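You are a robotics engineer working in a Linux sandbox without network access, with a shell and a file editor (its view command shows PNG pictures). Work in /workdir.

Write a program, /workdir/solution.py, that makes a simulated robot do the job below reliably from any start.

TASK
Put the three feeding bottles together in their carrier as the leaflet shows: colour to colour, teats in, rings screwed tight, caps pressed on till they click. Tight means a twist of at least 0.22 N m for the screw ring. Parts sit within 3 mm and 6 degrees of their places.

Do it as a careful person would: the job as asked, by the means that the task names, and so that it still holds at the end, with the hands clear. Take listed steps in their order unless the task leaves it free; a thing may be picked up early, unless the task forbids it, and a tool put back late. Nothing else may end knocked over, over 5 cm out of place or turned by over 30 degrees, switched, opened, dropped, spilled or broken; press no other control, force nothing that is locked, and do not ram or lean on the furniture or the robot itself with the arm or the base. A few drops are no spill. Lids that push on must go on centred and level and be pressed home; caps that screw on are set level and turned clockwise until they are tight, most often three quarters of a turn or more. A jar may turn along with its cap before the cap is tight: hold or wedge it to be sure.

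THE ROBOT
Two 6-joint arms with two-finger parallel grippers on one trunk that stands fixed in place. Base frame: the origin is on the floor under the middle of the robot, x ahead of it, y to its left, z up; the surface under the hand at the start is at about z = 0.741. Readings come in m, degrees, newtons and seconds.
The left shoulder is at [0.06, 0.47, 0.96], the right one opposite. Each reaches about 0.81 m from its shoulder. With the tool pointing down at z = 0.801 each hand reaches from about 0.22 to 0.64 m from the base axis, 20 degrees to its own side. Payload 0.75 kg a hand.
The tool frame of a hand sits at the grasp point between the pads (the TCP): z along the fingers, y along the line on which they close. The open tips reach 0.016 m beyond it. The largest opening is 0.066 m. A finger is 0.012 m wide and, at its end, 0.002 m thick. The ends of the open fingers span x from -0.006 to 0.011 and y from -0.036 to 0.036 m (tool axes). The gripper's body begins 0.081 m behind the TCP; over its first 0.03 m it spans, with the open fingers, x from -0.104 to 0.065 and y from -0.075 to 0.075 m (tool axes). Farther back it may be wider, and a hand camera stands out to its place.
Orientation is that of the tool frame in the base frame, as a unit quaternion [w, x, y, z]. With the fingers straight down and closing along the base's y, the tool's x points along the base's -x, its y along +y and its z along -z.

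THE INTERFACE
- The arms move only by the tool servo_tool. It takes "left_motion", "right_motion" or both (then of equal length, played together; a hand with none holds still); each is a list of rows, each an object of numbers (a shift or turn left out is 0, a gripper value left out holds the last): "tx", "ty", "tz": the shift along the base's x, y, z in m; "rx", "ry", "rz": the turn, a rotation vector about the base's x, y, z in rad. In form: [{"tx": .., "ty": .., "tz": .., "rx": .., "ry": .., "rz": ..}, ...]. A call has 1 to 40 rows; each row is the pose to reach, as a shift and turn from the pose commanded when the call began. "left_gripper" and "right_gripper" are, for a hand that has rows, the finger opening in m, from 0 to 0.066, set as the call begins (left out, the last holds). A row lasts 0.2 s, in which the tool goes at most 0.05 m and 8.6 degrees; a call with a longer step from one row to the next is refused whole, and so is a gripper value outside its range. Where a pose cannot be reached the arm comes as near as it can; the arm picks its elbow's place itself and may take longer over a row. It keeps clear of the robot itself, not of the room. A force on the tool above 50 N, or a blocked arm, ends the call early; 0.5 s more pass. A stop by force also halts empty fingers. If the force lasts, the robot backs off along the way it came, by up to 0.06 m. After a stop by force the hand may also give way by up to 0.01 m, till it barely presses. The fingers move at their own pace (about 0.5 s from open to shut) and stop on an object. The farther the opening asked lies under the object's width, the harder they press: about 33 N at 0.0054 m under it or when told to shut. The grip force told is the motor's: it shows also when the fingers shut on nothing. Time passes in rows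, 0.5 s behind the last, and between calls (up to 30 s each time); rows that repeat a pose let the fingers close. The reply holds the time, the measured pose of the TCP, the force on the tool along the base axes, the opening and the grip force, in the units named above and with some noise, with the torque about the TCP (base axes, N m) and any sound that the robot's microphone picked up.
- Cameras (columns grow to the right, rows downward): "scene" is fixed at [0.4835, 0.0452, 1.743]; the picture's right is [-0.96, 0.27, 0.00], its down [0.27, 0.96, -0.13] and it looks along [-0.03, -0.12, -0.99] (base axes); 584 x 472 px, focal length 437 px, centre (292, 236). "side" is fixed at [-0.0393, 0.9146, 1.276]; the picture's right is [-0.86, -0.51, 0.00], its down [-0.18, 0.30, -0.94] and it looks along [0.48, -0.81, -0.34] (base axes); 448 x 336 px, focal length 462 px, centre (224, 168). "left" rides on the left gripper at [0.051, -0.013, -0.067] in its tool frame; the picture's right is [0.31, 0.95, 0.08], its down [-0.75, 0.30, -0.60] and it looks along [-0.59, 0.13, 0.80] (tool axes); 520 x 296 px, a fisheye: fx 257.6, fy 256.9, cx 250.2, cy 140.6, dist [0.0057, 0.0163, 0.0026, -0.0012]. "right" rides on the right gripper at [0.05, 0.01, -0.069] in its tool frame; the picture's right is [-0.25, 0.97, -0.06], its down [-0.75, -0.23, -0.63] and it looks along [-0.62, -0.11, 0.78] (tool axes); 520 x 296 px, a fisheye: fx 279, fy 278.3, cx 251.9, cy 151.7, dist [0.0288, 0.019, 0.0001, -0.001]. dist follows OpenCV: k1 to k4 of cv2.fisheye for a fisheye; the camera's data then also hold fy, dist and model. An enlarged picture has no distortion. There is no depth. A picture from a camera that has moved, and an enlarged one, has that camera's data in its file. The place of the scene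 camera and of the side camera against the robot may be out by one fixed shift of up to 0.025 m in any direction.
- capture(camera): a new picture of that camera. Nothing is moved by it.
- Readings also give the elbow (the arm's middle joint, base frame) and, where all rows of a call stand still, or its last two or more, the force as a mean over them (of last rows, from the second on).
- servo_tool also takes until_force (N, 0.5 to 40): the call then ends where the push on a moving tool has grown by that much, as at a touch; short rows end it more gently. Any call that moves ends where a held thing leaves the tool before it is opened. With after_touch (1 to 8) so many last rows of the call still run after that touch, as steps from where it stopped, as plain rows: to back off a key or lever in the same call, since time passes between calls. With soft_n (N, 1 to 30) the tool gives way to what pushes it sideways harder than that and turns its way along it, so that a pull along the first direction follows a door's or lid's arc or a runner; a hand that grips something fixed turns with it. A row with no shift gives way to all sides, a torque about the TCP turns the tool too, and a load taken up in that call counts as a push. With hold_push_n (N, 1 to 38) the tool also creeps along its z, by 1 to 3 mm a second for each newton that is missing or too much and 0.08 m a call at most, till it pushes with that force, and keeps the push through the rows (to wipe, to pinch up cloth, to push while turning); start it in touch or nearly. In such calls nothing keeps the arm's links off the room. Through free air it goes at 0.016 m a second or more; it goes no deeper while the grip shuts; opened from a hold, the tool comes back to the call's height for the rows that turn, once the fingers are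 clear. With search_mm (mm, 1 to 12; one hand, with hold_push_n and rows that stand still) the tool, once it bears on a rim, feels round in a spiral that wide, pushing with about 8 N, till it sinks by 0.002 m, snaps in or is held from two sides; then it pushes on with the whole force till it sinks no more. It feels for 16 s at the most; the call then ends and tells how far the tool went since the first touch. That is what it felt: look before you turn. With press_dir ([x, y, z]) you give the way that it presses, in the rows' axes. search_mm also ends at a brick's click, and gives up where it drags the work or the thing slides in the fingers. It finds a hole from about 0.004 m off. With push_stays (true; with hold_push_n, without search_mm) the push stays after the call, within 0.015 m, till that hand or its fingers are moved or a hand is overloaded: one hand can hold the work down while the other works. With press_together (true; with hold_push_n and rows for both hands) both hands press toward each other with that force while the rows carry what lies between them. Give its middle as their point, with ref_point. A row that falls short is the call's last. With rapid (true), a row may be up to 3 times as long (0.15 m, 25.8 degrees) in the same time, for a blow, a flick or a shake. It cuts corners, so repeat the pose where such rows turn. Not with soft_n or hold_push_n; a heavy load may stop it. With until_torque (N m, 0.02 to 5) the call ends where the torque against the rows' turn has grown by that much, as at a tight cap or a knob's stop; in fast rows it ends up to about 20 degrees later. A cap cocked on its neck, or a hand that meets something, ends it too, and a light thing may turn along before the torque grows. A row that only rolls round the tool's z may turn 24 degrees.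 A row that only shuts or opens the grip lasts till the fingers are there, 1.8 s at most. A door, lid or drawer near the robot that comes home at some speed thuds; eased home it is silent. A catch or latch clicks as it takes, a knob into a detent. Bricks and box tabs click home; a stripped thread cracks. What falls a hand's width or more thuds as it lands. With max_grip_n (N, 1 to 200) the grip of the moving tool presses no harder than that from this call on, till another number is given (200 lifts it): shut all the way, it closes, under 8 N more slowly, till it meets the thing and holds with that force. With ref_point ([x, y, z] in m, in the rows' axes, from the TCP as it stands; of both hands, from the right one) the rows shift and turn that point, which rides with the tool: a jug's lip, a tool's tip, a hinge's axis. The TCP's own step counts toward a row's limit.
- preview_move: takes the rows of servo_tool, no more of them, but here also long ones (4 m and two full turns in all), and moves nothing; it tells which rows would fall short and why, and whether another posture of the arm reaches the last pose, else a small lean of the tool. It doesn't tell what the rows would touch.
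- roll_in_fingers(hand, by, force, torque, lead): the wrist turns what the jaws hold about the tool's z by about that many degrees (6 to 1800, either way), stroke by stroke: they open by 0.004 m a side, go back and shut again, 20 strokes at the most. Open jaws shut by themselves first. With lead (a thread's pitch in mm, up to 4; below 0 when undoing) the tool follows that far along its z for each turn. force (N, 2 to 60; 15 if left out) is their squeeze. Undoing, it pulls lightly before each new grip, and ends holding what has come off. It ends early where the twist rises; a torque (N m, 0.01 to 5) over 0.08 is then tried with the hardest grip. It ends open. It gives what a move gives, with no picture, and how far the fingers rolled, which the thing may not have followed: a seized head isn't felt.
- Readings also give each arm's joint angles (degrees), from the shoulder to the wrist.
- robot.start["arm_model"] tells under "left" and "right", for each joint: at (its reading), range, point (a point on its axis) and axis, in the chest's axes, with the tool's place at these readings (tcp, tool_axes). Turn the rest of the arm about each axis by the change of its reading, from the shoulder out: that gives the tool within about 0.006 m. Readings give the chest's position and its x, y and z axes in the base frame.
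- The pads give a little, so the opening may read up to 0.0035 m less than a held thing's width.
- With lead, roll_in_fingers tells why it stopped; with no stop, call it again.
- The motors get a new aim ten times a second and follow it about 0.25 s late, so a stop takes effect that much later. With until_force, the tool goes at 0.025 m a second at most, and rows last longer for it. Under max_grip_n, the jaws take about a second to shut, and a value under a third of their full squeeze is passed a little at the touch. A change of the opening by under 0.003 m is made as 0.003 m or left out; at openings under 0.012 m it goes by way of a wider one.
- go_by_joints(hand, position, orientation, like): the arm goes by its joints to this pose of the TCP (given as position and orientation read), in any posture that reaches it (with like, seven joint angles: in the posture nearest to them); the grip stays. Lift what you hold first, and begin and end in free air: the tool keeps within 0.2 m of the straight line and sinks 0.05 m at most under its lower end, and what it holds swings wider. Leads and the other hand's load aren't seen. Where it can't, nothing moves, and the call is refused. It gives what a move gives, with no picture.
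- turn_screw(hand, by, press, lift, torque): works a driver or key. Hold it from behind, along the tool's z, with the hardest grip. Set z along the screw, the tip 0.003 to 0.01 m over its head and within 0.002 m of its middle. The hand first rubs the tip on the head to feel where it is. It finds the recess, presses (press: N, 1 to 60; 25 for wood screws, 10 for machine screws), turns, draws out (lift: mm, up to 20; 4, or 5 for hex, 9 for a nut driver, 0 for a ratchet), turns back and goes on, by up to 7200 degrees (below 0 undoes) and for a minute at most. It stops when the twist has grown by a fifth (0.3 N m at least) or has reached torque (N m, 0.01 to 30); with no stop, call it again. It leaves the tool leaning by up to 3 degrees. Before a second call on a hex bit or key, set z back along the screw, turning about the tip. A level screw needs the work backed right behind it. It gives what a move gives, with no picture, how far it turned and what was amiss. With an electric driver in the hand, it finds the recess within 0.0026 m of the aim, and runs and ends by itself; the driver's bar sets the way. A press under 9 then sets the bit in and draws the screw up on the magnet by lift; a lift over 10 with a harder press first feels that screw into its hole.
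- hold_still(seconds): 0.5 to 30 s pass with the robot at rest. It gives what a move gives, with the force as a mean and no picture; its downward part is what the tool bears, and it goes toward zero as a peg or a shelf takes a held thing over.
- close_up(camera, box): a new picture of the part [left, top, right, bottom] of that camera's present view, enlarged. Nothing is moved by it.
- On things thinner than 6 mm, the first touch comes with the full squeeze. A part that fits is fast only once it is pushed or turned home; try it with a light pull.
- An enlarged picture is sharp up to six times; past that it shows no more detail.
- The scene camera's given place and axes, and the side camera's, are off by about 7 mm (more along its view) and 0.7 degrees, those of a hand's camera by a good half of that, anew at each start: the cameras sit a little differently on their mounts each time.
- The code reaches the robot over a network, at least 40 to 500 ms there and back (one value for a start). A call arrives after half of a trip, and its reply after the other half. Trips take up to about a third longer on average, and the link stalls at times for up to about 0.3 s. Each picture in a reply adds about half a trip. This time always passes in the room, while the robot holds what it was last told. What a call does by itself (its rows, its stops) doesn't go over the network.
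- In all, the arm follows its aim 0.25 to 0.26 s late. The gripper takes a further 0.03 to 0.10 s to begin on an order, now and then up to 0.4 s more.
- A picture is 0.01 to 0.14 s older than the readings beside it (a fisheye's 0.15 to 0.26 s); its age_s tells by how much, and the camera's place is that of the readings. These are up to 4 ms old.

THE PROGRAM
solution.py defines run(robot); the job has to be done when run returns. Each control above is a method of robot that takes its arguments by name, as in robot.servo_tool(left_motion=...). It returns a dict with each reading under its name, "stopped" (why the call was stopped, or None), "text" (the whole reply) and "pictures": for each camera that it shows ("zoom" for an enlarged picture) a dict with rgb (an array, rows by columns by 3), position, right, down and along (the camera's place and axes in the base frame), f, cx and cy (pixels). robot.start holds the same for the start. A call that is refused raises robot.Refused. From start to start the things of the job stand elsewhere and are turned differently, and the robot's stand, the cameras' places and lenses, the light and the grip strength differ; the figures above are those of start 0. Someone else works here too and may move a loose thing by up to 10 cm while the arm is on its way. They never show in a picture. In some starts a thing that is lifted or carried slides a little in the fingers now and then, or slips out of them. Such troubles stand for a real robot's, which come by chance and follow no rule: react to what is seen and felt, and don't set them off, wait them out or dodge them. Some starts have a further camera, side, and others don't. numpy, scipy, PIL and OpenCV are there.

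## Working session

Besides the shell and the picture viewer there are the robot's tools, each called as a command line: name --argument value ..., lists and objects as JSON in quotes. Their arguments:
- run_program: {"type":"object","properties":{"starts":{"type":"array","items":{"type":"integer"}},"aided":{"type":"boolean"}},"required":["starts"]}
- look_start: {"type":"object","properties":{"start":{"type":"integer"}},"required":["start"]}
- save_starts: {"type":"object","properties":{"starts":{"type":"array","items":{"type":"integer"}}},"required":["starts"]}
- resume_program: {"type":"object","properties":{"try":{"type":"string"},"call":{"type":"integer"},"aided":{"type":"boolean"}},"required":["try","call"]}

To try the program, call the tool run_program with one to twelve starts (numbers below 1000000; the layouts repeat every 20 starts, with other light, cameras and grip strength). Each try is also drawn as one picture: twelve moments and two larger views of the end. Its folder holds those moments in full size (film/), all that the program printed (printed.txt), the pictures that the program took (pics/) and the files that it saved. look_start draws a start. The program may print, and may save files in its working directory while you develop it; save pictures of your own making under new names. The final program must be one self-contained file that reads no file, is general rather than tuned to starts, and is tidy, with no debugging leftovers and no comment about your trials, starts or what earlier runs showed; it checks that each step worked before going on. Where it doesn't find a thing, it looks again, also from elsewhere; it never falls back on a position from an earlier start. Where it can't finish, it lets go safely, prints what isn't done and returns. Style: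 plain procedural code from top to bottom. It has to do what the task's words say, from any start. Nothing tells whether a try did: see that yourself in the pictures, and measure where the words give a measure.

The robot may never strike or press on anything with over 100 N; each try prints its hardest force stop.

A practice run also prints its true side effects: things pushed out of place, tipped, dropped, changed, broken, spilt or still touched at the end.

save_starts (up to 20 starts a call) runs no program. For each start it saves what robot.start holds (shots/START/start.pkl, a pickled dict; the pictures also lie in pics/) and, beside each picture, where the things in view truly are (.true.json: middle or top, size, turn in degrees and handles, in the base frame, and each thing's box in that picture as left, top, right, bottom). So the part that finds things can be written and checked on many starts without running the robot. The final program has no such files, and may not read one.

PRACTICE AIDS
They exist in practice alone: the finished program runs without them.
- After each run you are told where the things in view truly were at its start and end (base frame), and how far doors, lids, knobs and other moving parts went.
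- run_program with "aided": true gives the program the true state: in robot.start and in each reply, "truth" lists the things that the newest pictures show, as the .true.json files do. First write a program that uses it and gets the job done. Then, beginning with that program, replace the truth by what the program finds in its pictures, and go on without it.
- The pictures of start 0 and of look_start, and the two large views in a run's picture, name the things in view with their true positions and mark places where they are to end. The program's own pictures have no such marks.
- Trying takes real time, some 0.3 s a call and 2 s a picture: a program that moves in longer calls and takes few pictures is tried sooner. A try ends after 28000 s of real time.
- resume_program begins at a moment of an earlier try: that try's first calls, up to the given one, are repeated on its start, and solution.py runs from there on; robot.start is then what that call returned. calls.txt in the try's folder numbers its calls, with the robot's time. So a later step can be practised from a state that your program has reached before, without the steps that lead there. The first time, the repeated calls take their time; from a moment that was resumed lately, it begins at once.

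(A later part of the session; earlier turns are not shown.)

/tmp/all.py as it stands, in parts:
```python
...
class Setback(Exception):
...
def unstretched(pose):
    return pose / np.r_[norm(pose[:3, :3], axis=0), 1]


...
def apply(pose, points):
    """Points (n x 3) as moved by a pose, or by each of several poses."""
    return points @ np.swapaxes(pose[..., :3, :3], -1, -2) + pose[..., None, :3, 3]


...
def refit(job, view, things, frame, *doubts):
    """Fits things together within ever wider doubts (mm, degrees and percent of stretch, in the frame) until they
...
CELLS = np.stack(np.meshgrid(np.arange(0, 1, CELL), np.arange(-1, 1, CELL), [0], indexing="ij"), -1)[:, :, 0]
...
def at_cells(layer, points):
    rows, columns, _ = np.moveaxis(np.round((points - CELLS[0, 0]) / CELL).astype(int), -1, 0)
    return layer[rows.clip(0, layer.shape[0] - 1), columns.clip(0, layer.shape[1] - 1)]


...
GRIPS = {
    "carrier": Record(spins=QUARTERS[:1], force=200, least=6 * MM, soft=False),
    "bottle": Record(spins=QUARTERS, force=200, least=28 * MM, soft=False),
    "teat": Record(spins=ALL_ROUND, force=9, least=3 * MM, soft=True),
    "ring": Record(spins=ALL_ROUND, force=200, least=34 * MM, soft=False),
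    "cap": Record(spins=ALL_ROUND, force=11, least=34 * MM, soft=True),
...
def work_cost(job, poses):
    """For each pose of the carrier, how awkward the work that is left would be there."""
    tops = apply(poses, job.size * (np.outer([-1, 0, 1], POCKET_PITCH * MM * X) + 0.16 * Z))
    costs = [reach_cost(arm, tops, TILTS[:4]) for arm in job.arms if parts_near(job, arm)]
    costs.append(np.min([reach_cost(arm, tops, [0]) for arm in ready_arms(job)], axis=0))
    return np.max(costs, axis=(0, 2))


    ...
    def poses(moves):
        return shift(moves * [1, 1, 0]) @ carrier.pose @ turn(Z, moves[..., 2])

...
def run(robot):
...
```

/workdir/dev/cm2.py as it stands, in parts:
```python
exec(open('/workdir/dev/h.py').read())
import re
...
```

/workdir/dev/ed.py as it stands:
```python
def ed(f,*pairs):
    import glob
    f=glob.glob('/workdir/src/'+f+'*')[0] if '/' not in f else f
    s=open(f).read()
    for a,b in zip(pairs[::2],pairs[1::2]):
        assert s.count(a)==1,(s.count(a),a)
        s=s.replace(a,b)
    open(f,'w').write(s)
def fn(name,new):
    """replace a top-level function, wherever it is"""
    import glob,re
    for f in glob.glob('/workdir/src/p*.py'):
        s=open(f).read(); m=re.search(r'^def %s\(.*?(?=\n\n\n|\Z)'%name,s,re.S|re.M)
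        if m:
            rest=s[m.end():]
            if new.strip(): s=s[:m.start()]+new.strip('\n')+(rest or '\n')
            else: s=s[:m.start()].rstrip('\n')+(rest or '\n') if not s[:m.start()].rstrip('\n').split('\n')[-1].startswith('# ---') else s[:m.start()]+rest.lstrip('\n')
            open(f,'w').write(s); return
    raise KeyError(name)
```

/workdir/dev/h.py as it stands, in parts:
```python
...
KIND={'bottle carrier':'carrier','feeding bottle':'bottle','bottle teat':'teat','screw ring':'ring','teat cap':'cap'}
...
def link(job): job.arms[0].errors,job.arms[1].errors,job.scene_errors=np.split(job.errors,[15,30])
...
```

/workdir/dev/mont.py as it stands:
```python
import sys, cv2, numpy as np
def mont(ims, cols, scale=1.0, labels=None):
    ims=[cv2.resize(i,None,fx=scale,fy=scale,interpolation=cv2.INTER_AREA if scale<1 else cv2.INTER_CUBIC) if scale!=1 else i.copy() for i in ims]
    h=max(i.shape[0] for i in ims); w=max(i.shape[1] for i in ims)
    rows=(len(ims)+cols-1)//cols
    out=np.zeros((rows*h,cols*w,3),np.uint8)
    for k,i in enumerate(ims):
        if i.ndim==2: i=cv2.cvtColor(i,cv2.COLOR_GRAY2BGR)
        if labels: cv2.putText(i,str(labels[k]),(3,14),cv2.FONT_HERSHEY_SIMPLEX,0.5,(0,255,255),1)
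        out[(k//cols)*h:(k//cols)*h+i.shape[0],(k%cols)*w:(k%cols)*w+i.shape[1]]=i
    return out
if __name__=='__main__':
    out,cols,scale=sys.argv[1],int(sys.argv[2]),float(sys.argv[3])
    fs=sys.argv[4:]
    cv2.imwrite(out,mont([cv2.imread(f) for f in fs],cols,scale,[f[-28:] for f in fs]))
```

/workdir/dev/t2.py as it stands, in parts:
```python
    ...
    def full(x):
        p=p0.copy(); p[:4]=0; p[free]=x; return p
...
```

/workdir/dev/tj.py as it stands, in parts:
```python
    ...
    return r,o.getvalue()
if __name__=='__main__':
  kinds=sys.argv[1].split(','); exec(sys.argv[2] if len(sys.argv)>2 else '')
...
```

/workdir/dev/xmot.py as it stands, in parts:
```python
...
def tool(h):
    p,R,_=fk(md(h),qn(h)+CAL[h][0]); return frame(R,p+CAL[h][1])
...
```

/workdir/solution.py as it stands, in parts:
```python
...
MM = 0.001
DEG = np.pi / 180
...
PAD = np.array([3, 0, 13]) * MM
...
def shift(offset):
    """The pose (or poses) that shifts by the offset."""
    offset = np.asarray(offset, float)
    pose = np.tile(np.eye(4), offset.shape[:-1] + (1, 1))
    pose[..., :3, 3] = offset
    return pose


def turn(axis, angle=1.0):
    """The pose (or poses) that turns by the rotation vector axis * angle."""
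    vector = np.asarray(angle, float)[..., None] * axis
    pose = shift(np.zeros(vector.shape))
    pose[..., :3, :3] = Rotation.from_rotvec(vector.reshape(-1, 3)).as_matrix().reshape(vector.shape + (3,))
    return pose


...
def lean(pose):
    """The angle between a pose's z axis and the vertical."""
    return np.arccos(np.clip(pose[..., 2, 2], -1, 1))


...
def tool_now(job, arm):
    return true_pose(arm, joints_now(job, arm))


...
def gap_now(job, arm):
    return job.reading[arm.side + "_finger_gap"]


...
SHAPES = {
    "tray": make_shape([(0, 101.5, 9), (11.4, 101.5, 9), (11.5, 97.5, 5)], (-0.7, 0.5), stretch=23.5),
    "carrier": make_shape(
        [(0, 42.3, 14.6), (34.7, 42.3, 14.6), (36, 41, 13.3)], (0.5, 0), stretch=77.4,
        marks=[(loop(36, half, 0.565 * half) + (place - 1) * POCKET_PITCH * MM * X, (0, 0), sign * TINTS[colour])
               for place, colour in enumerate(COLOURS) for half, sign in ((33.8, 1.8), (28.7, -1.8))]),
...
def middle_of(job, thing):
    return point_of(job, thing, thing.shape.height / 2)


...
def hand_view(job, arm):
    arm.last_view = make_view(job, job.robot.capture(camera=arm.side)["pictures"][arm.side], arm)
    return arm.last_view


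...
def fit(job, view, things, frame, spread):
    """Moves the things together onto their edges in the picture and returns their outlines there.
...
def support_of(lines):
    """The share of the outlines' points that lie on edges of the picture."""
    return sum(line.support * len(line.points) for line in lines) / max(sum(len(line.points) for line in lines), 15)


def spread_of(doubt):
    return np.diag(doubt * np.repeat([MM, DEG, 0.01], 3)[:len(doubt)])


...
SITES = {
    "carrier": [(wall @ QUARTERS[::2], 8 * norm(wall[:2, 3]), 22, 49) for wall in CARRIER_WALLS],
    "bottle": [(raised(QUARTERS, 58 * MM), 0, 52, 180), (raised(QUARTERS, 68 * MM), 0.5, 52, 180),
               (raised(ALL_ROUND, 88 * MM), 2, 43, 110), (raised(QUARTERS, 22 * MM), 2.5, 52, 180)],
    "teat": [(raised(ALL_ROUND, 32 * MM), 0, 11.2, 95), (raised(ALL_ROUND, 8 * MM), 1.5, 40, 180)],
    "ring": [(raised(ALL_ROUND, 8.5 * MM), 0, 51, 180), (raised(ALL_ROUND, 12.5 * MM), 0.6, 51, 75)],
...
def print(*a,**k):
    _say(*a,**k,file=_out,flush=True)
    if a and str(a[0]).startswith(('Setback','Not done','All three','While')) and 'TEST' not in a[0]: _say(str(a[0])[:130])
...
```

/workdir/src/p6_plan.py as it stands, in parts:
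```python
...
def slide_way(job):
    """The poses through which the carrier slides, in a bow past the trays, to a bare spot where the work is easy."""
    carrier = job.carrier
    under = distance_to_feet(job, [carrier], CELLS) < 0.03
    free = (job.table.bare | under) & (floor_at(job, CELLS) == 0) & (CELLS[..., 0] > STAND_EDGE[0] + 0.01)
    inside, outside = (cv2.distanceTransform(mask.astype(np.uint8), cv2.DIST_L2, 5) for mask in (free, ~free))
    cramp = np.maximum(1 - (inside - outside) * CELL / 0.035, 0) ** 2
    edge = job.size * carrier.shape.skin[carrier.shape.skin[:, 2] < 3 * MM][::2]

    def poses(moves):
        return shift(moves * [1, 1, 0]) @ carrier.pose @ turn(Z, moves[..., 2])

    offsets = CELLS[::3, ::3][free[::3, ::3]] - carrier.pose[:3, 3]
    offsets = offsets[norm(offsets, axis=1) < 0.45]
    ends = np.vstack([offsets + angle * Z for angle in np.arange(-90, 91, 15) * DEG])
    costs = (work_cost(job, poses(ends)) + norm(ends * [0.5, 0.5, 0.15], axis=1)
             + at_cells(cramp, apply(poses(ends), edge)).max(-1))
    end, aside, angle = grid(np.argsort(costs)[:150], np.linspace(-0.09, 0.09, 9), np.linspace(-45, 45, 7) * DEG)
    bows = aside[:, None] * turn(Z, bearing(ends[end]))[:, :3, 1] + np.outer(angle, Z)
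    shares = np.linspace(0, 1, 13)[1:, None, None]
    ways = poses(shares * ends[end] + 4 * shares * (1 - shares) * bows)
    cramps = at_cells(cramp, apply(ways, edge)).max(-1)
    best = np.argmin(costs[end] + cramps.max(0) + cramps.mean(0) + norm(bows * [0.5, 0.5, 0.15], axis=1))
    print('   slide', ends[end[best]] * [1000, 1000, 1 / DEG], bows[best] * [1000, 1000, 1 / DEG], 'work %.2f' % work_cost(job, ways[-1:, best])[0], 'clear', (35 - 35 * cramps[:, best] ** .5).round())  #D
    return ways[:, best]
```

```bash
cd /workdir; R=runs/051_start415; python3 dev/mont.py v/a.png 2 1.4 $R/f196.jpg $R/f198.jpg $R/f203.jpg $R/f213.jpg;  sed -n '/#301 fit bottle/,/==== pink ring/p' $R/out.txt | grep -E "Setback|====|held teat|down|grasp|fit bottle sup 0.[0-3]" | cut -c1-120 | awk '!/held/ || !s[$1]++' | head -50
```

```text
    #301 fit bottle sup 0.08 share 0.64 d[ 2.3  2.2 -0.4 -0.2  0.2 -0. ] E[ 12.4 -74.   -0. ] tilt 0/0 yaw 0
Setback: the pink bottle isn't where it was
==== pink bottle call 307 t 493
    #309 fit bottle sup 0.37 share 0.62 d[-3.6 -0.4  1.6  0.6  0.   0.2] E[ 11.5 -75.8   1.9] tilt 0/1 yaw 0
    #309 fit bottle sup 0.38 share 0.61 d[  5.4  -6.7  12.2  -7.3 -14.8   0.1] E[ 20.4 -82.1  12.6] tilt 0/16 yaw -1
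   set down at [240. 240.   0.] lean 0
   grasp right cost 0.33 tilt 1 strain 0.00 crowd 0.00 site 58 hold 0 [ 59.  31.  92.   1.  57. -47.]
    #319 fit bottle sup 0.28 share 0.65 d[ 1.1 -1.9  0.2  2.6 -1.3 -0.5] E[ 12.6 -77.7   2.1] tilt 0/3 yaw -0
    #319 fit bottle sup 0.29 share 0.66 d[ 5.1 -2.2 12.9  2.9 -0.9  1.2] E[ 16.6 -78.   14.8] tilt 0/4 yaw 1
    #319 fit bottle sup 0.22 share 0.68 d[-1.4 -7.3  1.7 22.6 -7.4  0.3] E[ 10.1 -83.1   3.6] tilt 0/24 yaw 3
Setback: the pink bottle isn't where it was
==== pink bottle call 329 t 528
   grasp right cost 1.22 tilt 49 strain 0.00 crowd 0.00 site 58 hold 42 [  29.   43.   96.   42.   75. -152.]
      down [ 0.8 -1.2  0.1] lean 0.1
    #368 fit bottle sup 0.31 share 0.47 d[  0.8  -5.1   6.6 -38.3 -10.6  -1.6] E[ 0.1 -6.2  6.9] tilt 0/40 yaw -2
==== pink teat call 368 t 603
   grasp left cost 0.26 tilt 29 strain 0.00 crowd 0.00 site 32 hold 29 [-47.  30. 109.  -7.  67.  -8.]
    #378 fit held teat sup 0.40 share 0.38 d[ 0.3  0.1 -0.3  0.  -0.4 -0. ] E[0.3 0.6 3.6] tilt 2/1
    #380 fit held teat sup 0.54 share 0.38 d[ 0.   0.2  0.   0.2  0.  -0. ] E[-0.9  0.2 -0.2] tilt 1/1
    #385 fit held teat sup 0.54 share 0.38 d[-0.   0.1 -0.1  0.1  0.1 -0. ] E[-1.5  0.5 -0.4] tilt 2/1
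    #392 fit held teat sup 0.53 share 0.38 d[-0.   0.2 -0.1  0.2  0.2 -0. ] E[-1.   0.7 -0.7] tilt 1/1
      down [-1.6  0.5  0.4] lean 0.8
==== blue teat call 397 t 645
   grasp left cost 0.04 tilt 8 strain 0.00 crowd 0.00 site 32 hold 8 [-21.  45.  73.  10.  61. -96.]
    #406 fit held teat sup 0.83 share 0.45 d[-0.3 -0.1  0.1  0.1  0.1 -0. ] E[ 1.6 -1.1 -0.1] tilt 0/0
    #408 fit held teat sup 0.75 share 0.44 d[ 0.1 -0.1  0.1 -0.1 -0.5  0. ] E[-1.  -1.8  1.6] tilt 1/1
    #416 fit held teat sup 0.90 share 0.48 d[-0.3  0.1 -0.  -0.2 -0.2  0. ] E[-1.  -1.4  2.1] tilt 0/0
    #423 fit held teat sup 0.77 share 0.44 d[ 1.5 -0.2  0.3 -0.3 -1.6  0. ] E[-1.7 -2.   1.7] tilt 0/2
      down [-1.2 -1.5  1.8] lean 2.4
==== green teat call 428 t 683
   grasp left cost 0.00 tilt 0 strain 0.00 crowd 0.00 site 32 hold 0 [-23.  37.  87.   1.  53. -48.]
    #437 fit held teat sup 0.64 share 0.42 d[-0.4 -0.6 -0.  -0.5  0.6  0. ] E[-0.8  1.6 -0.4] tilt 0/1
    #439 fit held teat sup 0.63 share 0.41 d[-0.  -0.2  0.  -0.3 -0.3  0. ] E[-0.   0.9  1.4] tilt 1/1
    #444 fit held teat sup 0.70 share 0.41 d[-0.1  0.1  0.1 -0.1 -0.   0. ] E[-0.2  1.5  1. ] tilt 1/1
    #451 fit held teat sup 0.67 share 0.41 d[-0.2  0.2  0.1  0.   0.3  0. ] E[0.1 2.  1.4] tilt 1/1
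      down [-2.7 -0.9  3.6] lean 0.6
    #454 fit held teat sup 0.76 share 0.42 d[-0.1  0.2  0.2 -0.2  0.2  0. ] E[0.1 1.2 2.1] tilt 1/1
    #459 fit held teat sup 0.69 share 0.47 d[-0.   0.   0.1 -0.3  0.1  0. ] E[0.3 1.  2. ] tilt 2/1
    #467 fit held teat sup 0.57 share 0.50 d[-0.3  0.6  0.1  0.5  0.6 -0. ] E[-0.9  2.1  1.4] tilt 2/1
      down [-1.4 -0.1  6.4] lean 5.0
    #470 fit held teat sup 0.72 share 0.42 d[-0.2 -0.2  0.1 -0.1  0.3  0. ] E[-1.6  2.2  6.4] tilt 4/0
    #475 fit held teat sup 0.65 share 0.42 d[-0.  -0.1  0.1 -0.   0.   0. ] E[-1.8  1.9  7.4] tilt 4/0
    #482 fit held teat sup 0.67 share 0.56 d[ 0.5  0.3 -0.   0.4 -0.6 -0. ] E[-0.7  2.2  6.4] tilt 0/1
      down [-0.8 -1.   6.6] lean 0.9
   set down at [440. 120.  -0.] lean 0
Setback: the green teat doesn't go down to its place
==== green teat call 499 t 778
   grasp left cost 0.22 tilt 0 strain 0.01 crowd 0.00 site 32 hold 0 [-44.  46.  70.   1.  61. -24.]
    #508 fit held teat sup 0.68 share 0.48 d[ 0.2 -0.2  0.2 -0.1 -0.3  0. ] E[-0.4  1.6  0.4] tilt 0/0
    #510 fit held teat sup 0.64 share 0.46 d[ 0.   0.   0.2  0.1 -0.1 -0. ] E[0.2 1.5 1.6] tilt 1/0
```

View /workdir/v/a.png

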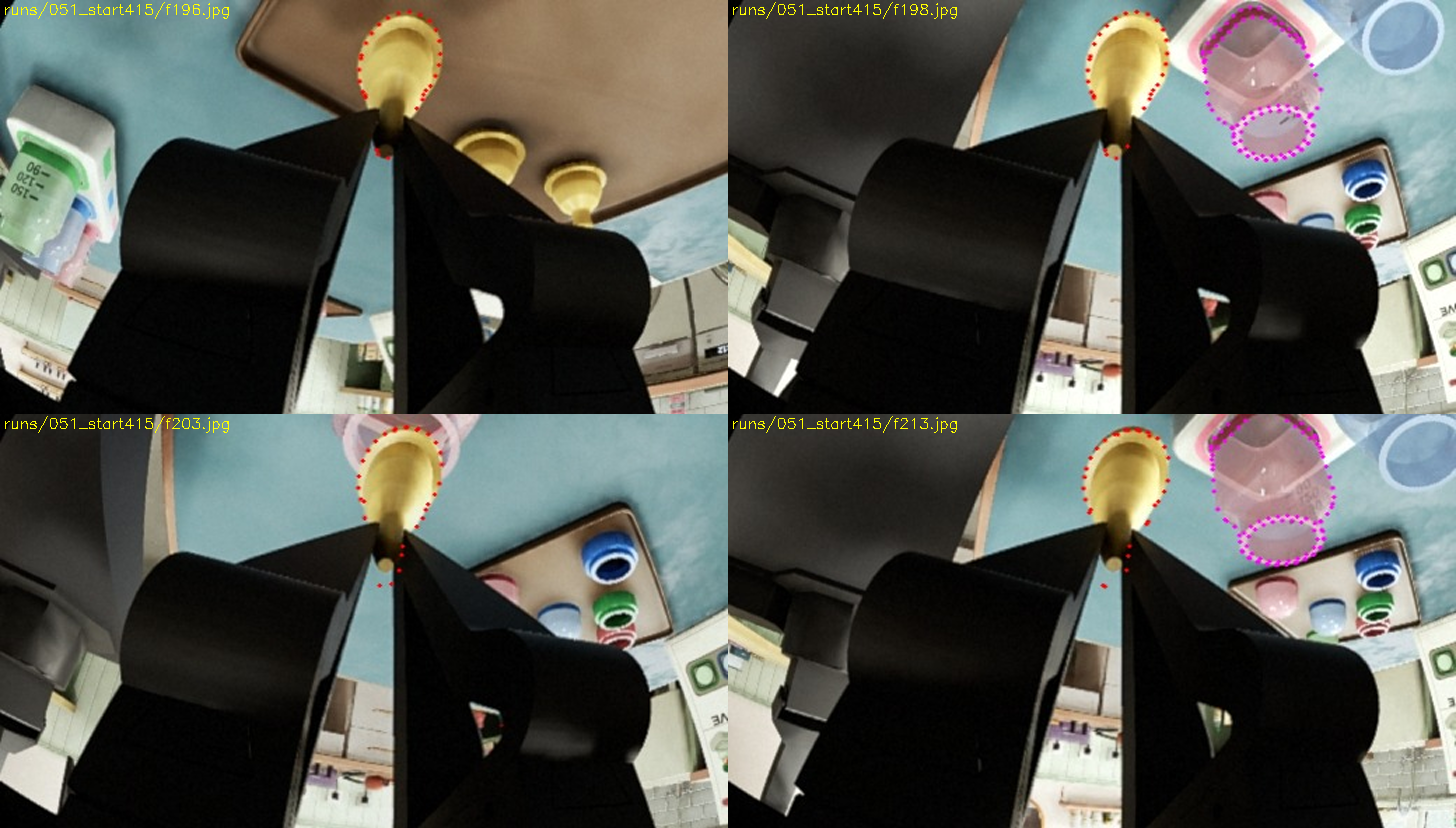

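```bash
cd /workdir; cat > dev/snap.py <<'E'
"""replay steps of a run with its own code; dump a snapshot at each look_at_hold"""
import sys,pickle,glob,re,os,copy
sys.path.insert(0,'/workdir/dev')
def load(d):
    if os.path.exists(d+'/log.pkl'): return pickle.load(open(d+'/log.pkl','rb'))
    f=open(d+'/log.pk','rb'); L=[]
    while f.peek(1): L.append(pickle.load(f))
    return L
kind=sys.argv[1]
for d in sorted(sum((glob.glob('/workdir/runs/'+p+'*') for p in sys.argv[2:]),[])):
    try: L=load(d)
    except Exception: continue
    G={'print':lambda *a,**k:None}
    for n in 'note_fit note_move note_step_down true_of resumed'.split(): G[n]=lambda *a:None
    exec(open(d+'/solution.py').read().split('\nOPT=dict')[0],G); R=G['Record']; np=G['np']; out=[]
    for col,n in re.findall(r'==== (\w+) %s call (\d+)'%kind,open(d+'/out.txt').read()):
        n=int(n); job,mp=pickle.load(open(d+'/job%03d.pkl'%n,'rb')); at=[n]; chain=[]
        if any(a.held for a in job.arms): continue
        job.arms[0].errors,job.arms[1].errors,job.scene_errors=np.split(job.errors,[15,30])
        def mk(name):
            def f(**k):
                at[0]+=1
                if L[at[0]][0]!=name: raise KeyError
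                return L[at[0]][2]
            return f
        job.robot=R(**{x:mk(x) for x in('servo_tool','capture','close_up')})
        old=G.setdefault('_old',G['look_at_hold'])
        def hook(job,arm):
            j=copy.deepcopy(R(size=job.size,errors=job.errors,things=job.things,reading=job.reading,chance=job.chance,arms=[R(**{**vars(a),'last_view':None}) for a in job.arms]))
            for t in j.things: t.shape=None
            if L[at[0]+1][0]=='capture': chain.append((at[0]+1,j,arm.side,L[at[0]+1][2],mp))
            return old(job,arm)
        G['look_at_hold']=hook
        try: G['fit_part'](job,G['part_of'](job,kind,col))
        except (KeyError,IndexError,G['Setback']): pass
        if chain: out.append(chain)
    os.makedirs('/workdir/snaps',exist_ok=True); pickle.dump(out,open('/workdir/snaps/%s_%s.pkl'%(kind,d.split('/')[-1]),'wb')); print(d[-12:],[len(c) for c in out],end=' ')
E
time python3 dev/snap.py teat 036 050 051
cat > dev/sq.py <<'E'
exec(open('/workdir/dev/h.py').read())
def chains(kind,pat='*'):
    for f in sorted(glob.glob('/workdir/snaps/%s_%s'%(kind,pat))):
        for c in pickle.load(open(f,'rb')):
            for n,j,s,r,mp in c:
                link(j); j.robot=Record(capture=lambda camera,r=r:r)
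                for t in j.things: t.shape=SHAPES[t.kind]; t.tumbled=False
                for a in j.arms:
                    if not getattr(a,'width',0): a.width=j.size*SITES[kind][0][2]*MM
            yield f.split('_',1)[1][:-4].replace('start',''),c
def err(j,t,r,mp):
    k,b,dz=mp; m=middle_of(j,t)
    P=[(np.array([((x['centre'][0]+1j*x['centre'][1])*k+b).real,((x['centre'][0]+1j*x['centre'][1])*k+b).imag,x['centre'][2]+dz]),x['tilt']) for x in r['truth'] if KIND.get(x['name'])==t.kind]
    if not P: return np.full(3,np.nan),np.nan
    p,tl=min(P,key=lambda p:norm(p[0]-m)); return (m-p)*1000,tl
if __name__=='__main__' and sys.argv[0].endswith('sq.py'):
    A=[]
    for name,c in chains('teat'):
        n,j,s,r,mp=c[0]; arm=j.arms[s=='right']; t=arm.held; view=hand_view(j,arm); tool=tool_now(j,arm); best=[]
        for q in np.arange(.74,1.07,.02):
            t.pose=tool@np.diag([1,q,1,1])@arm.hold; fr=tool@shift(PAD)@turn(Y,np.arctan2(arm.hold[0,2],arm.hold[2,2]))
            best.append((support_of(fit(j,view,[t],fr,spread_of([.7,.7,.3,1,2,.5]))),q))
        b=max(best); A.append((name,n,gap_now(j,arm)/arm.width,b[1],b[0],180-lean(arm.hold)/DEG,(inv(arm.hold)@shift(PAD))[2,3]*1000/j.size))
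    for a in sorted(A,key=lambda a:a[2]): print('%.2f>%.2f(%.2f,%.0f,%.0f)'%a[2:],end=' ')
E
python3 dev/sq.py
```

```text
036_start100 [4, 4, 4] 036_start201 [4, 4, 4] 036_start209 [4, 4, 4] 036_start211 [4, 4, 4] 036_start212 [4, 4, 4] 036_start213 [4, 4, 4] 036_start214 [4, 4, 4] 036_start215 [] 036_start216 [4, 4, 4] 036_start217 [4, 4, 4] 036_start218 [4, 4, 4] 036_start219 [4, 4, 4] 050_start400 [4, 4, 4] 050_start403 [4, 4, 4] 050_start404 [4, 4, 4] 050_start405 [4, 4, 4] 050_start406 [4, 4, 4] 050_start407 [4, 4, 4] 050_start408 [4, 4, 4] 050_start415 [4, 4, 4] 050_start419 [4, 4, 4] 051_start402 [4, 4, 4] 051_start408 [4, 4, 4] 051_start415 [10, 4, 4, 10, 4] 0.54>0.74(0.30,0,30) 0.56>0.78(0.46,23,32) 0.56>0.74(0.38,8,31) 0.56>0.78(0.32,0,30) 0.56>0.76(0.41,0,30) 0.57>0.76(0.44,23,32) 0.57>0.74(0.62,0,30) 0.58>0.76(0.44,8,30) 0.58>0.76(0.45,0,32) 0.59>0.74(0.48,0,31) 0.60>0.74(0.28,30,32) 0.61>0.74(0.56,16,31) 0.61>0.74(0.57,23,33) 0.61>0.76(0.51,8,32) 0.61>0.74(0.52,9,36) 0.62>0.74(0.26,29,30) 0.64>0.74(0.75,8,32) 0.64>0.74(0.64,30,34) 0.64>0.74(0.50,29,33) 0.64>0.74(0.61,16,33) 0.64>0.74(0.59,8,32) 0.65>0.74(0.31,23,31) 0.65>0.74(0.54,23,32) 0.65>0.74(0.67,29,31) 0.65>0.74(0.78,24,34) 0.65>0.74(0.77,16,32) 0.65>0.74(0.75,23,33) 0.66>0.74(0.70,17,33) 0.66>0.74(0.58,0,29) 0.66>0.74(0.81,17,33) 0.67>0.80(0.50,42,33) 0.68>0.74(0.57,29,33) 0.69>0.74(0.84,0,29) 0.72>0.76(0.91,17,33) 0.73>0.76(0.83,16,32) 0.73>0.76(0.80,16,32) 0.74>0.80(0.85,0,30) 0.75>0.74(0.88,8,30) 0.76>0.78(0.80,35,33) 0.77>0.76(0.93,16,32) 0.77>0.80(0.67,42,34) 0.77>0.80(0.85,8,32) 0.77>0.80(0.83,23,34) 0.77>0.80(0.84,0,31) 0.77>0.80(0.76,23,33) 0.78>0.80(0.82,29,32) 0.80>0.84(0.74,23,34) 0.80>0.80(0.83,8,29) 0.80>0.84(0.98,16,33) 0.82>0.82(0.81,29,33) 0.83>0.82(0.75,23,32) 0.83>0.84(0.91,17,31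) 0.84>0.82(0.84,0,30) 0.85>0.88(0.79,8,32) 0.85>0.88(0.90,29,31) 0.86>0.86(0.83,16,31) 0.86>0.88(0.66,23,32) 0.86>0.88(0.79,9,32) 0.87>0.88(0.86,16,31) 0.87>0.92(0.78,23,32) 0.87>0.88(0.76,16,32) 0.88>0.90(0.82,35,33) 0.88>0.90(0.97,16,32) 0.88>0.92(0.83,17,32) 0.89>0.88(0.58,23,31) 0.89>0.90(0.86,16,31) 0.90>0.94(0.79,29,33) 0.90>0.94(0.97,17,33) 0.92>0.92(0.71,23,30) 0.92>0.96(0.66,35,33) 0.93>0.94(0.75,35,32) 
real	0m54.601s
user	0m48.712s
sys	0m2.380s
```

```bash
cd /workdir; cat > dev/sq2.py <<'E'
exec(open('/workdir/dev/sq.py').read())
def look(job,arm,doubts,good,margin):
    view, tool, thing = hand_view(job, arm), tool_now(job, arm), arm.held
    grip = GRIPS[thing.kind]
    squeeze = min(gap_now(job, arm) / arm.width + 0.04, 1) if grip.soft else 1
    squeezed = inv(arm.hold) @ np.diag([1, squeeze, 1, 1]) @ arm.hold
    start = tool @ arm.hold @ squeezed
    fr = tool @ shift(PAD) @ turn(Y, np.arctan2(arm.hold[0, 2], arm.hold[2, 2]))
    sup,pose,used=-1,start,0
    for i,d in enumerate(doubts):
        thing.pose=start; s=support_of(fit(job,view,[thing],fr,spread_of(d)))
        if s>sup+margin: sup,pose,used=s,thing.pose,i
        if sup>good: break
    thing.pose=fr@unstretched(inv(fr)@pose@inv(start)@fr)@inv(fr)@tool@arm.hold
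    arm.hold=inv(tool)@thing.pose
    return sup,used
D0=[1,.7,1,1,2,.5],[4,.7,5,1,4,.5],[6,1,8,4,20,8]
V={'none':([],0,0),'old':(D0,.6,.1),'grow':([d+[3,5,0] for d in D0],.6,.1),'grow2':([d+[3,5,0] for d in ([.7,.7,.5,1,2,.5],*D0[1:])],.6,.15),'grow3':([d+[4,8,2] for d in ([.7,.7,.5,1,2,.5],*D0[1:])],.6,.15)}
kind=sys.argv[1]; res={}
for v in sys.argv[2:]:
    R={}
    for name,c in chains(kind):
        hold=None
        for k,(n,j,s,r,mp) in enumerate(c[:4]):
            arm=j.arms[s=='right']
            if hold is not None: arm.hold=hold
            sup,used=look(j,arm,*V[v]); hold=arm.hold; e,tl=err(j,arm.held,r,mp)
            R[name,n]=(k,*e,sup,used,tl,lean(arm.held.pose)/DEG)
    A=np.array(list(R.values())); B=A[A[:,0]>=2]; q=[50,90,100]
    print(v,'xy',np.nanpercentile(norm(B[:,1:3],axis=1),q),'z',np.nanpercentile(B[:,3],[0,10,50,90,100]),'sup',np.percentile(A[:,4],[0,5,50]),'wide',(A[:,5]>0).sum())
    print('    ',[(k,np.round(x[1:5],1).tolist()) for k,x in R.items() if x[0]>=2 and (norm(x[1:3])>3 or abs(x[3])>3.5)][:8])
E
python3 dev/sq2.py teat none old grow & python3 dev/sq2.py teat grow2 grow3 > /tmp/b.txt; wait; cat /tmp/b.txt
```

```text
none xy [1.15 2.76 6.52] z [-3.29 -1.61 -0.05  1.34  4.15] sup [-1. -1. -1.] wide 0
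     [(('036_100', 191), [-2.9, 0.8, -1.4, -1.0]), (('036_100', 197), [-3.9, 2.4, -1.4, -1.0]), (('036_209', 235), [-3.5, 1.2, 1.0, -1.0]), (('036_209', 260), [-2.0, 2.4, -0.7, -1.0]), (('036_211', 190), [0.4, 0.4, 3.6, -1.0]), (('036_211', 241), [-1.8, 2.0, 4.2, -1.0]), (('036_214', 219), [-1.3, 3.2, -1.1, -1.0]), (('036_214', 226), [-1.7, 3.0, -0.9, -1.0])]
old xy [0.92 2.06 4.42] z [-6.26 -2.08 -0.26  1.47  6.94] sup [0.41 0.62 0.76] wide 12
     [(('036_213', 197), [-1.6, 1.3, -6.3, 0.7]), (('050_403', 210), [1.0, -1.4, -3.6, 0.7]), (('050_403', 259), [1.3, -2.4, -3.7, 0.7]), (('050_403', 265), [1.3, -2.3, -3.8, 0.7]), (('051_415', 203), [-1.7, 3.6, 6.9, 0.7]), (('051_415', 210), [-2.3, 3.8, 6.5, 0.7])]
grow xy [0.78 1.97 2.75] z [-3.45 -1.51  0.01  1.46  3.94] sup [0.5  0.66 0.8 ] wide 2
     [(('036_211', 241), [-0.6, 1.6, 3.9, 0.8])]
grow2 xy [0.81 1.78 2.92] z [-3.14 -1.54 -0.14  1.32  4.17] sup [0.48 0.66 0.8 ] wide 3
     [(('036_211', 241), [-0.4, 1.5, 4.2, 0.7]), (('051_415', 385), [-1.4, 0.4, 3.6, 0.5])]
grow3 xy [0.8  1.81 2.99] z [-3.13 -1.48 -0.16  1.22  4.24] sup [0.52 0.66 0.8 ] wide 2
     [(('036_211', 241), [-0.7, 1.8, 4.2, 0.8]), (('051_415', 385), [-1.4, 0.4, 3.7, 0.5])]
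```

```bash
cd /workdir; (python3 dev/snap.py cap 036 050 051 >/dev/null; echo cap; python3 dev/sq2.py cap old grow) > /tmp/a.txt & (python3 dev/snap.py bottle 036 050 051 > /dev/null; echo bottle; python3 dev/sq2.py bottle old grow;  python3 dev/snap.py ring 036 050 051 > /dev/null; echo ring; python3 dev/sq2.py ring old grow) > /tmp/b.txt; wait; cut -c1-330 /tmp/a.txt /tmp/b.txt
```

```text
cap
old xy [0.59 1.18 3.36] z [-1.62 -0.54  0.34  1.29  2.55] sup [0.59 0.66 0.79] wide 0
     [(('036_213', 578), [-3.3, -0.8, -1.1, 0.8]), (('036_213', 618), [1.8, 2.5, 1.0, 0.9])]
grow xy [0.67 1.25 3.35] z [-2.27 -0.98  0.27  1.3   2.92] sup [0.61 0.66 0.8 ] wide 0
     [(('036_213', 578), [-3.3, -0.7, -1.1, 0.8]), (('036_213', 584), [-2.6, -1.6, -1.1, 0.8]), (('036_213', 618), [1.9, 2.6, 0.9, 0.9])]
bottle
old xy [0.6  0.94 1.1 ] z [-1.38 -1.09  0.03  1.67  2.35] sup [0.64 0.67 0.76] wide 0
     []
grow xy [0.71 1.01 1.2 ] z [-1.35 -0.99  0.06  1.83  2.89] sup [0.63 0.68 0.76] wide 0
     []
ring
old xy [0.5  1.77 5.77] z [-2.14 -1.44 -0.41  0.51  2.27] sup [0.63 0.72 0.85] wide 0
     [(('036_213', 266), [-4.0, -4.2, -1.6, 0.8]), (('036_213', 271), [-3.4, -3.1, -1.3, 0.7]), (('036_213', 369), [3.5, -0.8, -0.1, 0.9]), (('036_213', 455), [2.0, 3.0, 2.3, 0.8])]
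grow xy [0.62 1.9  5.48] z [-2.26 -1.48 -0.26  0.79  2.56] sup [0.68 0.7  0.85] wide 0
     [(('036_213', 266), [-4.0, -3.8, -0.9, 0.8]), (('036_213', 271), [-3.4, -2.8, -0.8, 0.8]), (('036_213', 362), [3.2, -0.1, 0.3, 0.8]), (('036_213', 369), [3.7, -0.6, -0.3, 0.9]), (('036_213', 455), [1.9, 2.5, 2.6, 0.8])]Traceback (most recent call last):
  File "/workdir/dev/snap.py", line 34, in <module>
    try: G['fit_part'](job,G['part_of'](job,kind,col))
         ~~~~~~~~~~~~~^^^^^^^^^^^^^^^^^^^^^^^^^^^^^^^^
  File "<string>", line 1699, in fit_part
  File "<string>", line 1496, in fetch
  File "<string>", line 1421, in pick_up
  File "<string>", line 1405, in take_hold
  File "<string>", line 1382, in look_at_loose
  File "<string>", line 1373, in settle_attitude
  File "<string>", line 668, in floor_at
  File "<string>", line 663, in distance_to_feet
    return _wrapreduction(a, np.minimum, 'min', axis, None, out,
                          keepdims=keepdims, initial=initial, where=where)
    return ufunc.reduce(obj, axis, dtype, out, **passkwargs)
           ~~~~~~~~~~~~^^^^^^^^^^^^^^^^^^^^^^^^^^^^^^^^^^^^^
ValueError: setting an array element with a sequence. The requested array has an inhomogeneous shape after 1 dimensions. The detected shape was (3,) + inhomogeneous part.
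Traceback (most recent call last):
  File "/workdir/dev/snap.py", line 34, in <module>
    try: G['fit_part'](job,G['part_of'](job,kind,col))
         ~~~~~~~~~~~~~^^^^^^^^^^^^^^^^^^^^^^^^^^^^^^^^
  File "<string>", line 1699, in fit_part
  File "<string>", line 1496, in fetch
  File "<string>", line 1421, in pick_up
  File "<string>", line 1405, in take_hold
  File "<string>", line 1382, in look_at_loose
  File "<string>", line 1373, in settle_attitude
  File "<string>", line 668, in floor_at
  File "<string>", line 663, in distance_to_feet
ValueError: setting an array element with a sequence. The requested array has an inhomogeneous shape after 1 dimensions. The detected shape was (3,) + inhomogeneous part.
```

```bash
cd /workdir; cat > dev/mem.py <<'E'
exec(open('/workdir/dev/h.py').read())
import resource,types,builtins
L=load(sys.argv[1]); at=[0]; say=builtins.print
def mk(name):
    def f(**k):
        at[0]+=1
        while L[at[0]][0]!=name: at[0]+=1
        if at[0]>int(sys.argv[2]): raise SystemExit
        return L[at[0]][2]
    return f
def print(*a,**k): pass
note_calibration=note_step=note_step_down=resumed=lambda *a:None; resume=lambda j:j; note_setback=lambda j:sys.exit()
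rss=lambda:resource.getrusage(0).ru_maxrss//1024; top=[rss()]; say('base',top)
def watch(n,f):
    def g(*a,**k):
        r=f(*a,**k)
        if rss()>top[0]+12: top[0]=rss(); say(n,at[0],top[0],end=' | ')
        return r
    return g
for n,f in list(globals().items()):
    if isinstance(f,types.FunctionType) and f.__code__.co_filename=='/tmp/all.py' and f.__code__.co_firstlineno>105: globals()[n]=watch(n,f)
run(Record(start=L[0][2],Refused=KeyError,**{x:mk(x) for x in('servo_tool','capture','close_up')}))
E
python3 dev/mem.py 051_start408 150
```

```text
base [183]
told_camera_pose 3 197 | slopes_of 3 213 | resting 3 226 | unexplained 7 241 | resting 7 260 | edge_strength 7 273 | resting 7 296 | pixels 36 309 | slopes_of 40 322 | resting 42 345 | gripping 46 375 | backward 46 403 | at_cells 46 753 | 
```

```bash
cd /workdir; python3 - <<'E'
import sys; sys.path.insert(0,'dev')
from ed import *
ed('p8',"""    squeeze = min(gap_now(job, arm) / arm.width + 0.04, 1) if grip.soft else 1
    squeezed = inv(arm.hold) @ np.diag([1, squeeze, 1, 1]) @ arm.hold
    thing.pose = tool @ arm.hold @ squeezed
    between_pads = tool @ shift(PAD) @ turn(Y, np.arctan2(arm.hold[0, 2], arm.hold[2, 2]))
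    support = refit(job, view, [thing], between_pads,
                    [1, 0.7, 1, 1, 2, 0.5], [4, 0.7, 5, 1, 4, 0.5], [6, 1, 8, 4, 20, 8])
    thing.pose = thing.pose @ inv(squeezed)
""","""    squeeze, bulge = (min(gap_now(job, arm) / arm.width + 0.04, 1), [3, 5]) if grip.soft else (1, [])
    between_pads = tool @ shift(PAD) @ turn(Y, np.arctan2(arm.hold[0, 2], arm.hold[2, 2]))
    gripped = inv(between_pads) @ tool @ arm.hold
    thing.pose = between_pads @ np.diag([1, squeeze, 1, 1]) @ gripped
    support = refit(job, view, [thing], between_pads,
                    [1, 0.7, 1, 1, 2, 0.5, *bulge], [4, 0.7, 5, 1, 4, 0.5, *bulge], [6, 1, 8, 4, 20, 8, *bulge])
    thing.pose = unstretched(thing.pose @ inv(gripped)) @ gripped
""")
ed('p6',"""    offsets = CELLS[::3, ::3][free""","""    def tightness(places):
        return np.hstack([at_cells(cramp, apply(some, edge)).max(-1) for some in np.array_split(places, 10)])

    offsets = CELLS[::3, ::3][free""",
"""    costs = (work_cost(job, poses(ends)) + norm(ends * [0.5, 0.5, 0.15], axis=1)
             + at_cells(cramp, apply(poses(ends), edge)).max(-1))
""","""    costs = work_cost(job, poses(ends)) + norm(ends * [0.5, 0.5, 0.15], axis=1) + tightness(poses(ends))
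""","    cramps = at_cells(cramp, apply(ways, edge)).max(-1)\n","    cramps = np.array([tightness(places) for places in ways])\n")
E
python3 dev/mem.py 051_start408 150; echo; R=runs/051_start415; sed -n '/#282 fit held/,/#299 fit held/p' $R/out.txt | grep -E "stopped|carrier" | cut -c1-170;  grep -E "heard: thud" $R/out.txt; sed -n '/#444 fit held/,/#467 fit held/p' $R/out.txt | cut -c1-130 | grep -v "top 0"; python3 dev/mont.py v/a.png 3 0.9 $R/f289.jpg $R/f298.jpg $R/f301.jpg $R/f444.jpg $R/f451.jpg $R/f467.jpg
```

```text
base [183]
told_camera_pose 3 197 | slopes_of 3 214 | slopes_of 3 228 | unexplained 7 241 | resting 7 260 | edge_strength 7 273 | resting 7 296 | pixels 34 310 | slopes_of 40 325 | resting 42 349 | gripping 46 376 | backward 46 401 | 
   tray 0.92#1 0.91#0 next 0.00    #298 fit carrier+ sup 0.68 share 0.92 d[-0.1  0.1  0.   0.   0.  -0.1] E[-0.5  0.3  0. ] tilt 0/0 yaw 0
    #444 fit held teat sup 0.70 share 0.41 d[-0.1  0.1  0.1 -0.1 -0.   0. ] E[-0.2  1.5  1. ] tilt 1/1
    #444 fit carrier+ sup 0.74 share 0.38 d[-0.   0.2  0.   0.   0.   0.1] E[-0.1  0.   0. ] tilt 0/0 yaw 0
    #444 fit bottle sup 0.71 share 0.35 d[-0.4  0.  -0.  -0.   0.  -0. ] E[ 0.5 -0.1  0.3] tilt 0/0 yaw 0
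 (0.2 0.2 17.2|2) (0.0 0.6 11.8|2) (-0.2 0.8 6.1|3) (-0.8 0.6 3.0|5) (-0.2 -0.2 2.8|11) (0.5 -1.0 2.8|16)
    #451 fit held teat sup 0.67 share 0.41 d[-0.2  0.2  0.1  0.   0.3  0. ] E[0.1 2.  1.4] tilt 1/1
      down [-2.7 -0.9  3.6] lean 0.6
   place cost 0.00 [-64.  24.  91.   2.  64. -42.]
    #454 fit held teat sup 0.76 share 0.42 d[-0.1  0.2  0.2 -0.2  0.2  0. ] E[0.1 1.2 2.1] tilt 1/1
    #454 fit carrier+ sup 0.69 share 0.36 d[-0.2 -0.2  0.   0.   0.  -0.4] E[ 0.1 -0.1  0. ] tilt 0/0 yaw 0
    #454 fit bottle sup 0.73 share 0.54 d[-0.  -0.   0.1  0.   0.  -0. ] E[0.3 0.2 0.5] tilt 0/0 yaw 0
 (-0.1 1.0 10.6|3) (0.0 1.0 4.9|2) (-0.0 0.7 -0.2|2)
    #459 fit held teat sup 0.69 share 0.47 d[-0.   0.   0.1 -0.3  0.1  0. ] E[0.3 1.  2. ] tilt 2/1
    #459 fit carrier+ sup 0.72 share 0.38 d[ 0.  -0.2  0.   0.   0.   0.2] E[ 0.4 -0.   0. ] tilt 0/0 yaw 0
    #459 fit bottle sup 0.65 share 0.32 d[-0.1 -0.1 -0.  -0.   0.  -0. ] E[0.4 0.2 0.3] tilt 0/0 yaw 0
 (-0.2 0.7 17.1|2) (-0.0 0.1 12.5|3) (0.1 -0.0 7.2|3) (-0.1 -0.0 3.5|6) (0.3 -1.5 3.2|14)
      wriggled 3.2 -> 3.1
      wriggled 3.1 -> 2.6
    #467 fit held teat sup 0.57 share 0.50 d[-0.3  0.6  0.1  0.5  0.6 -0. ] E[-0.9  2.1  1.4] tilt 2/1
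```

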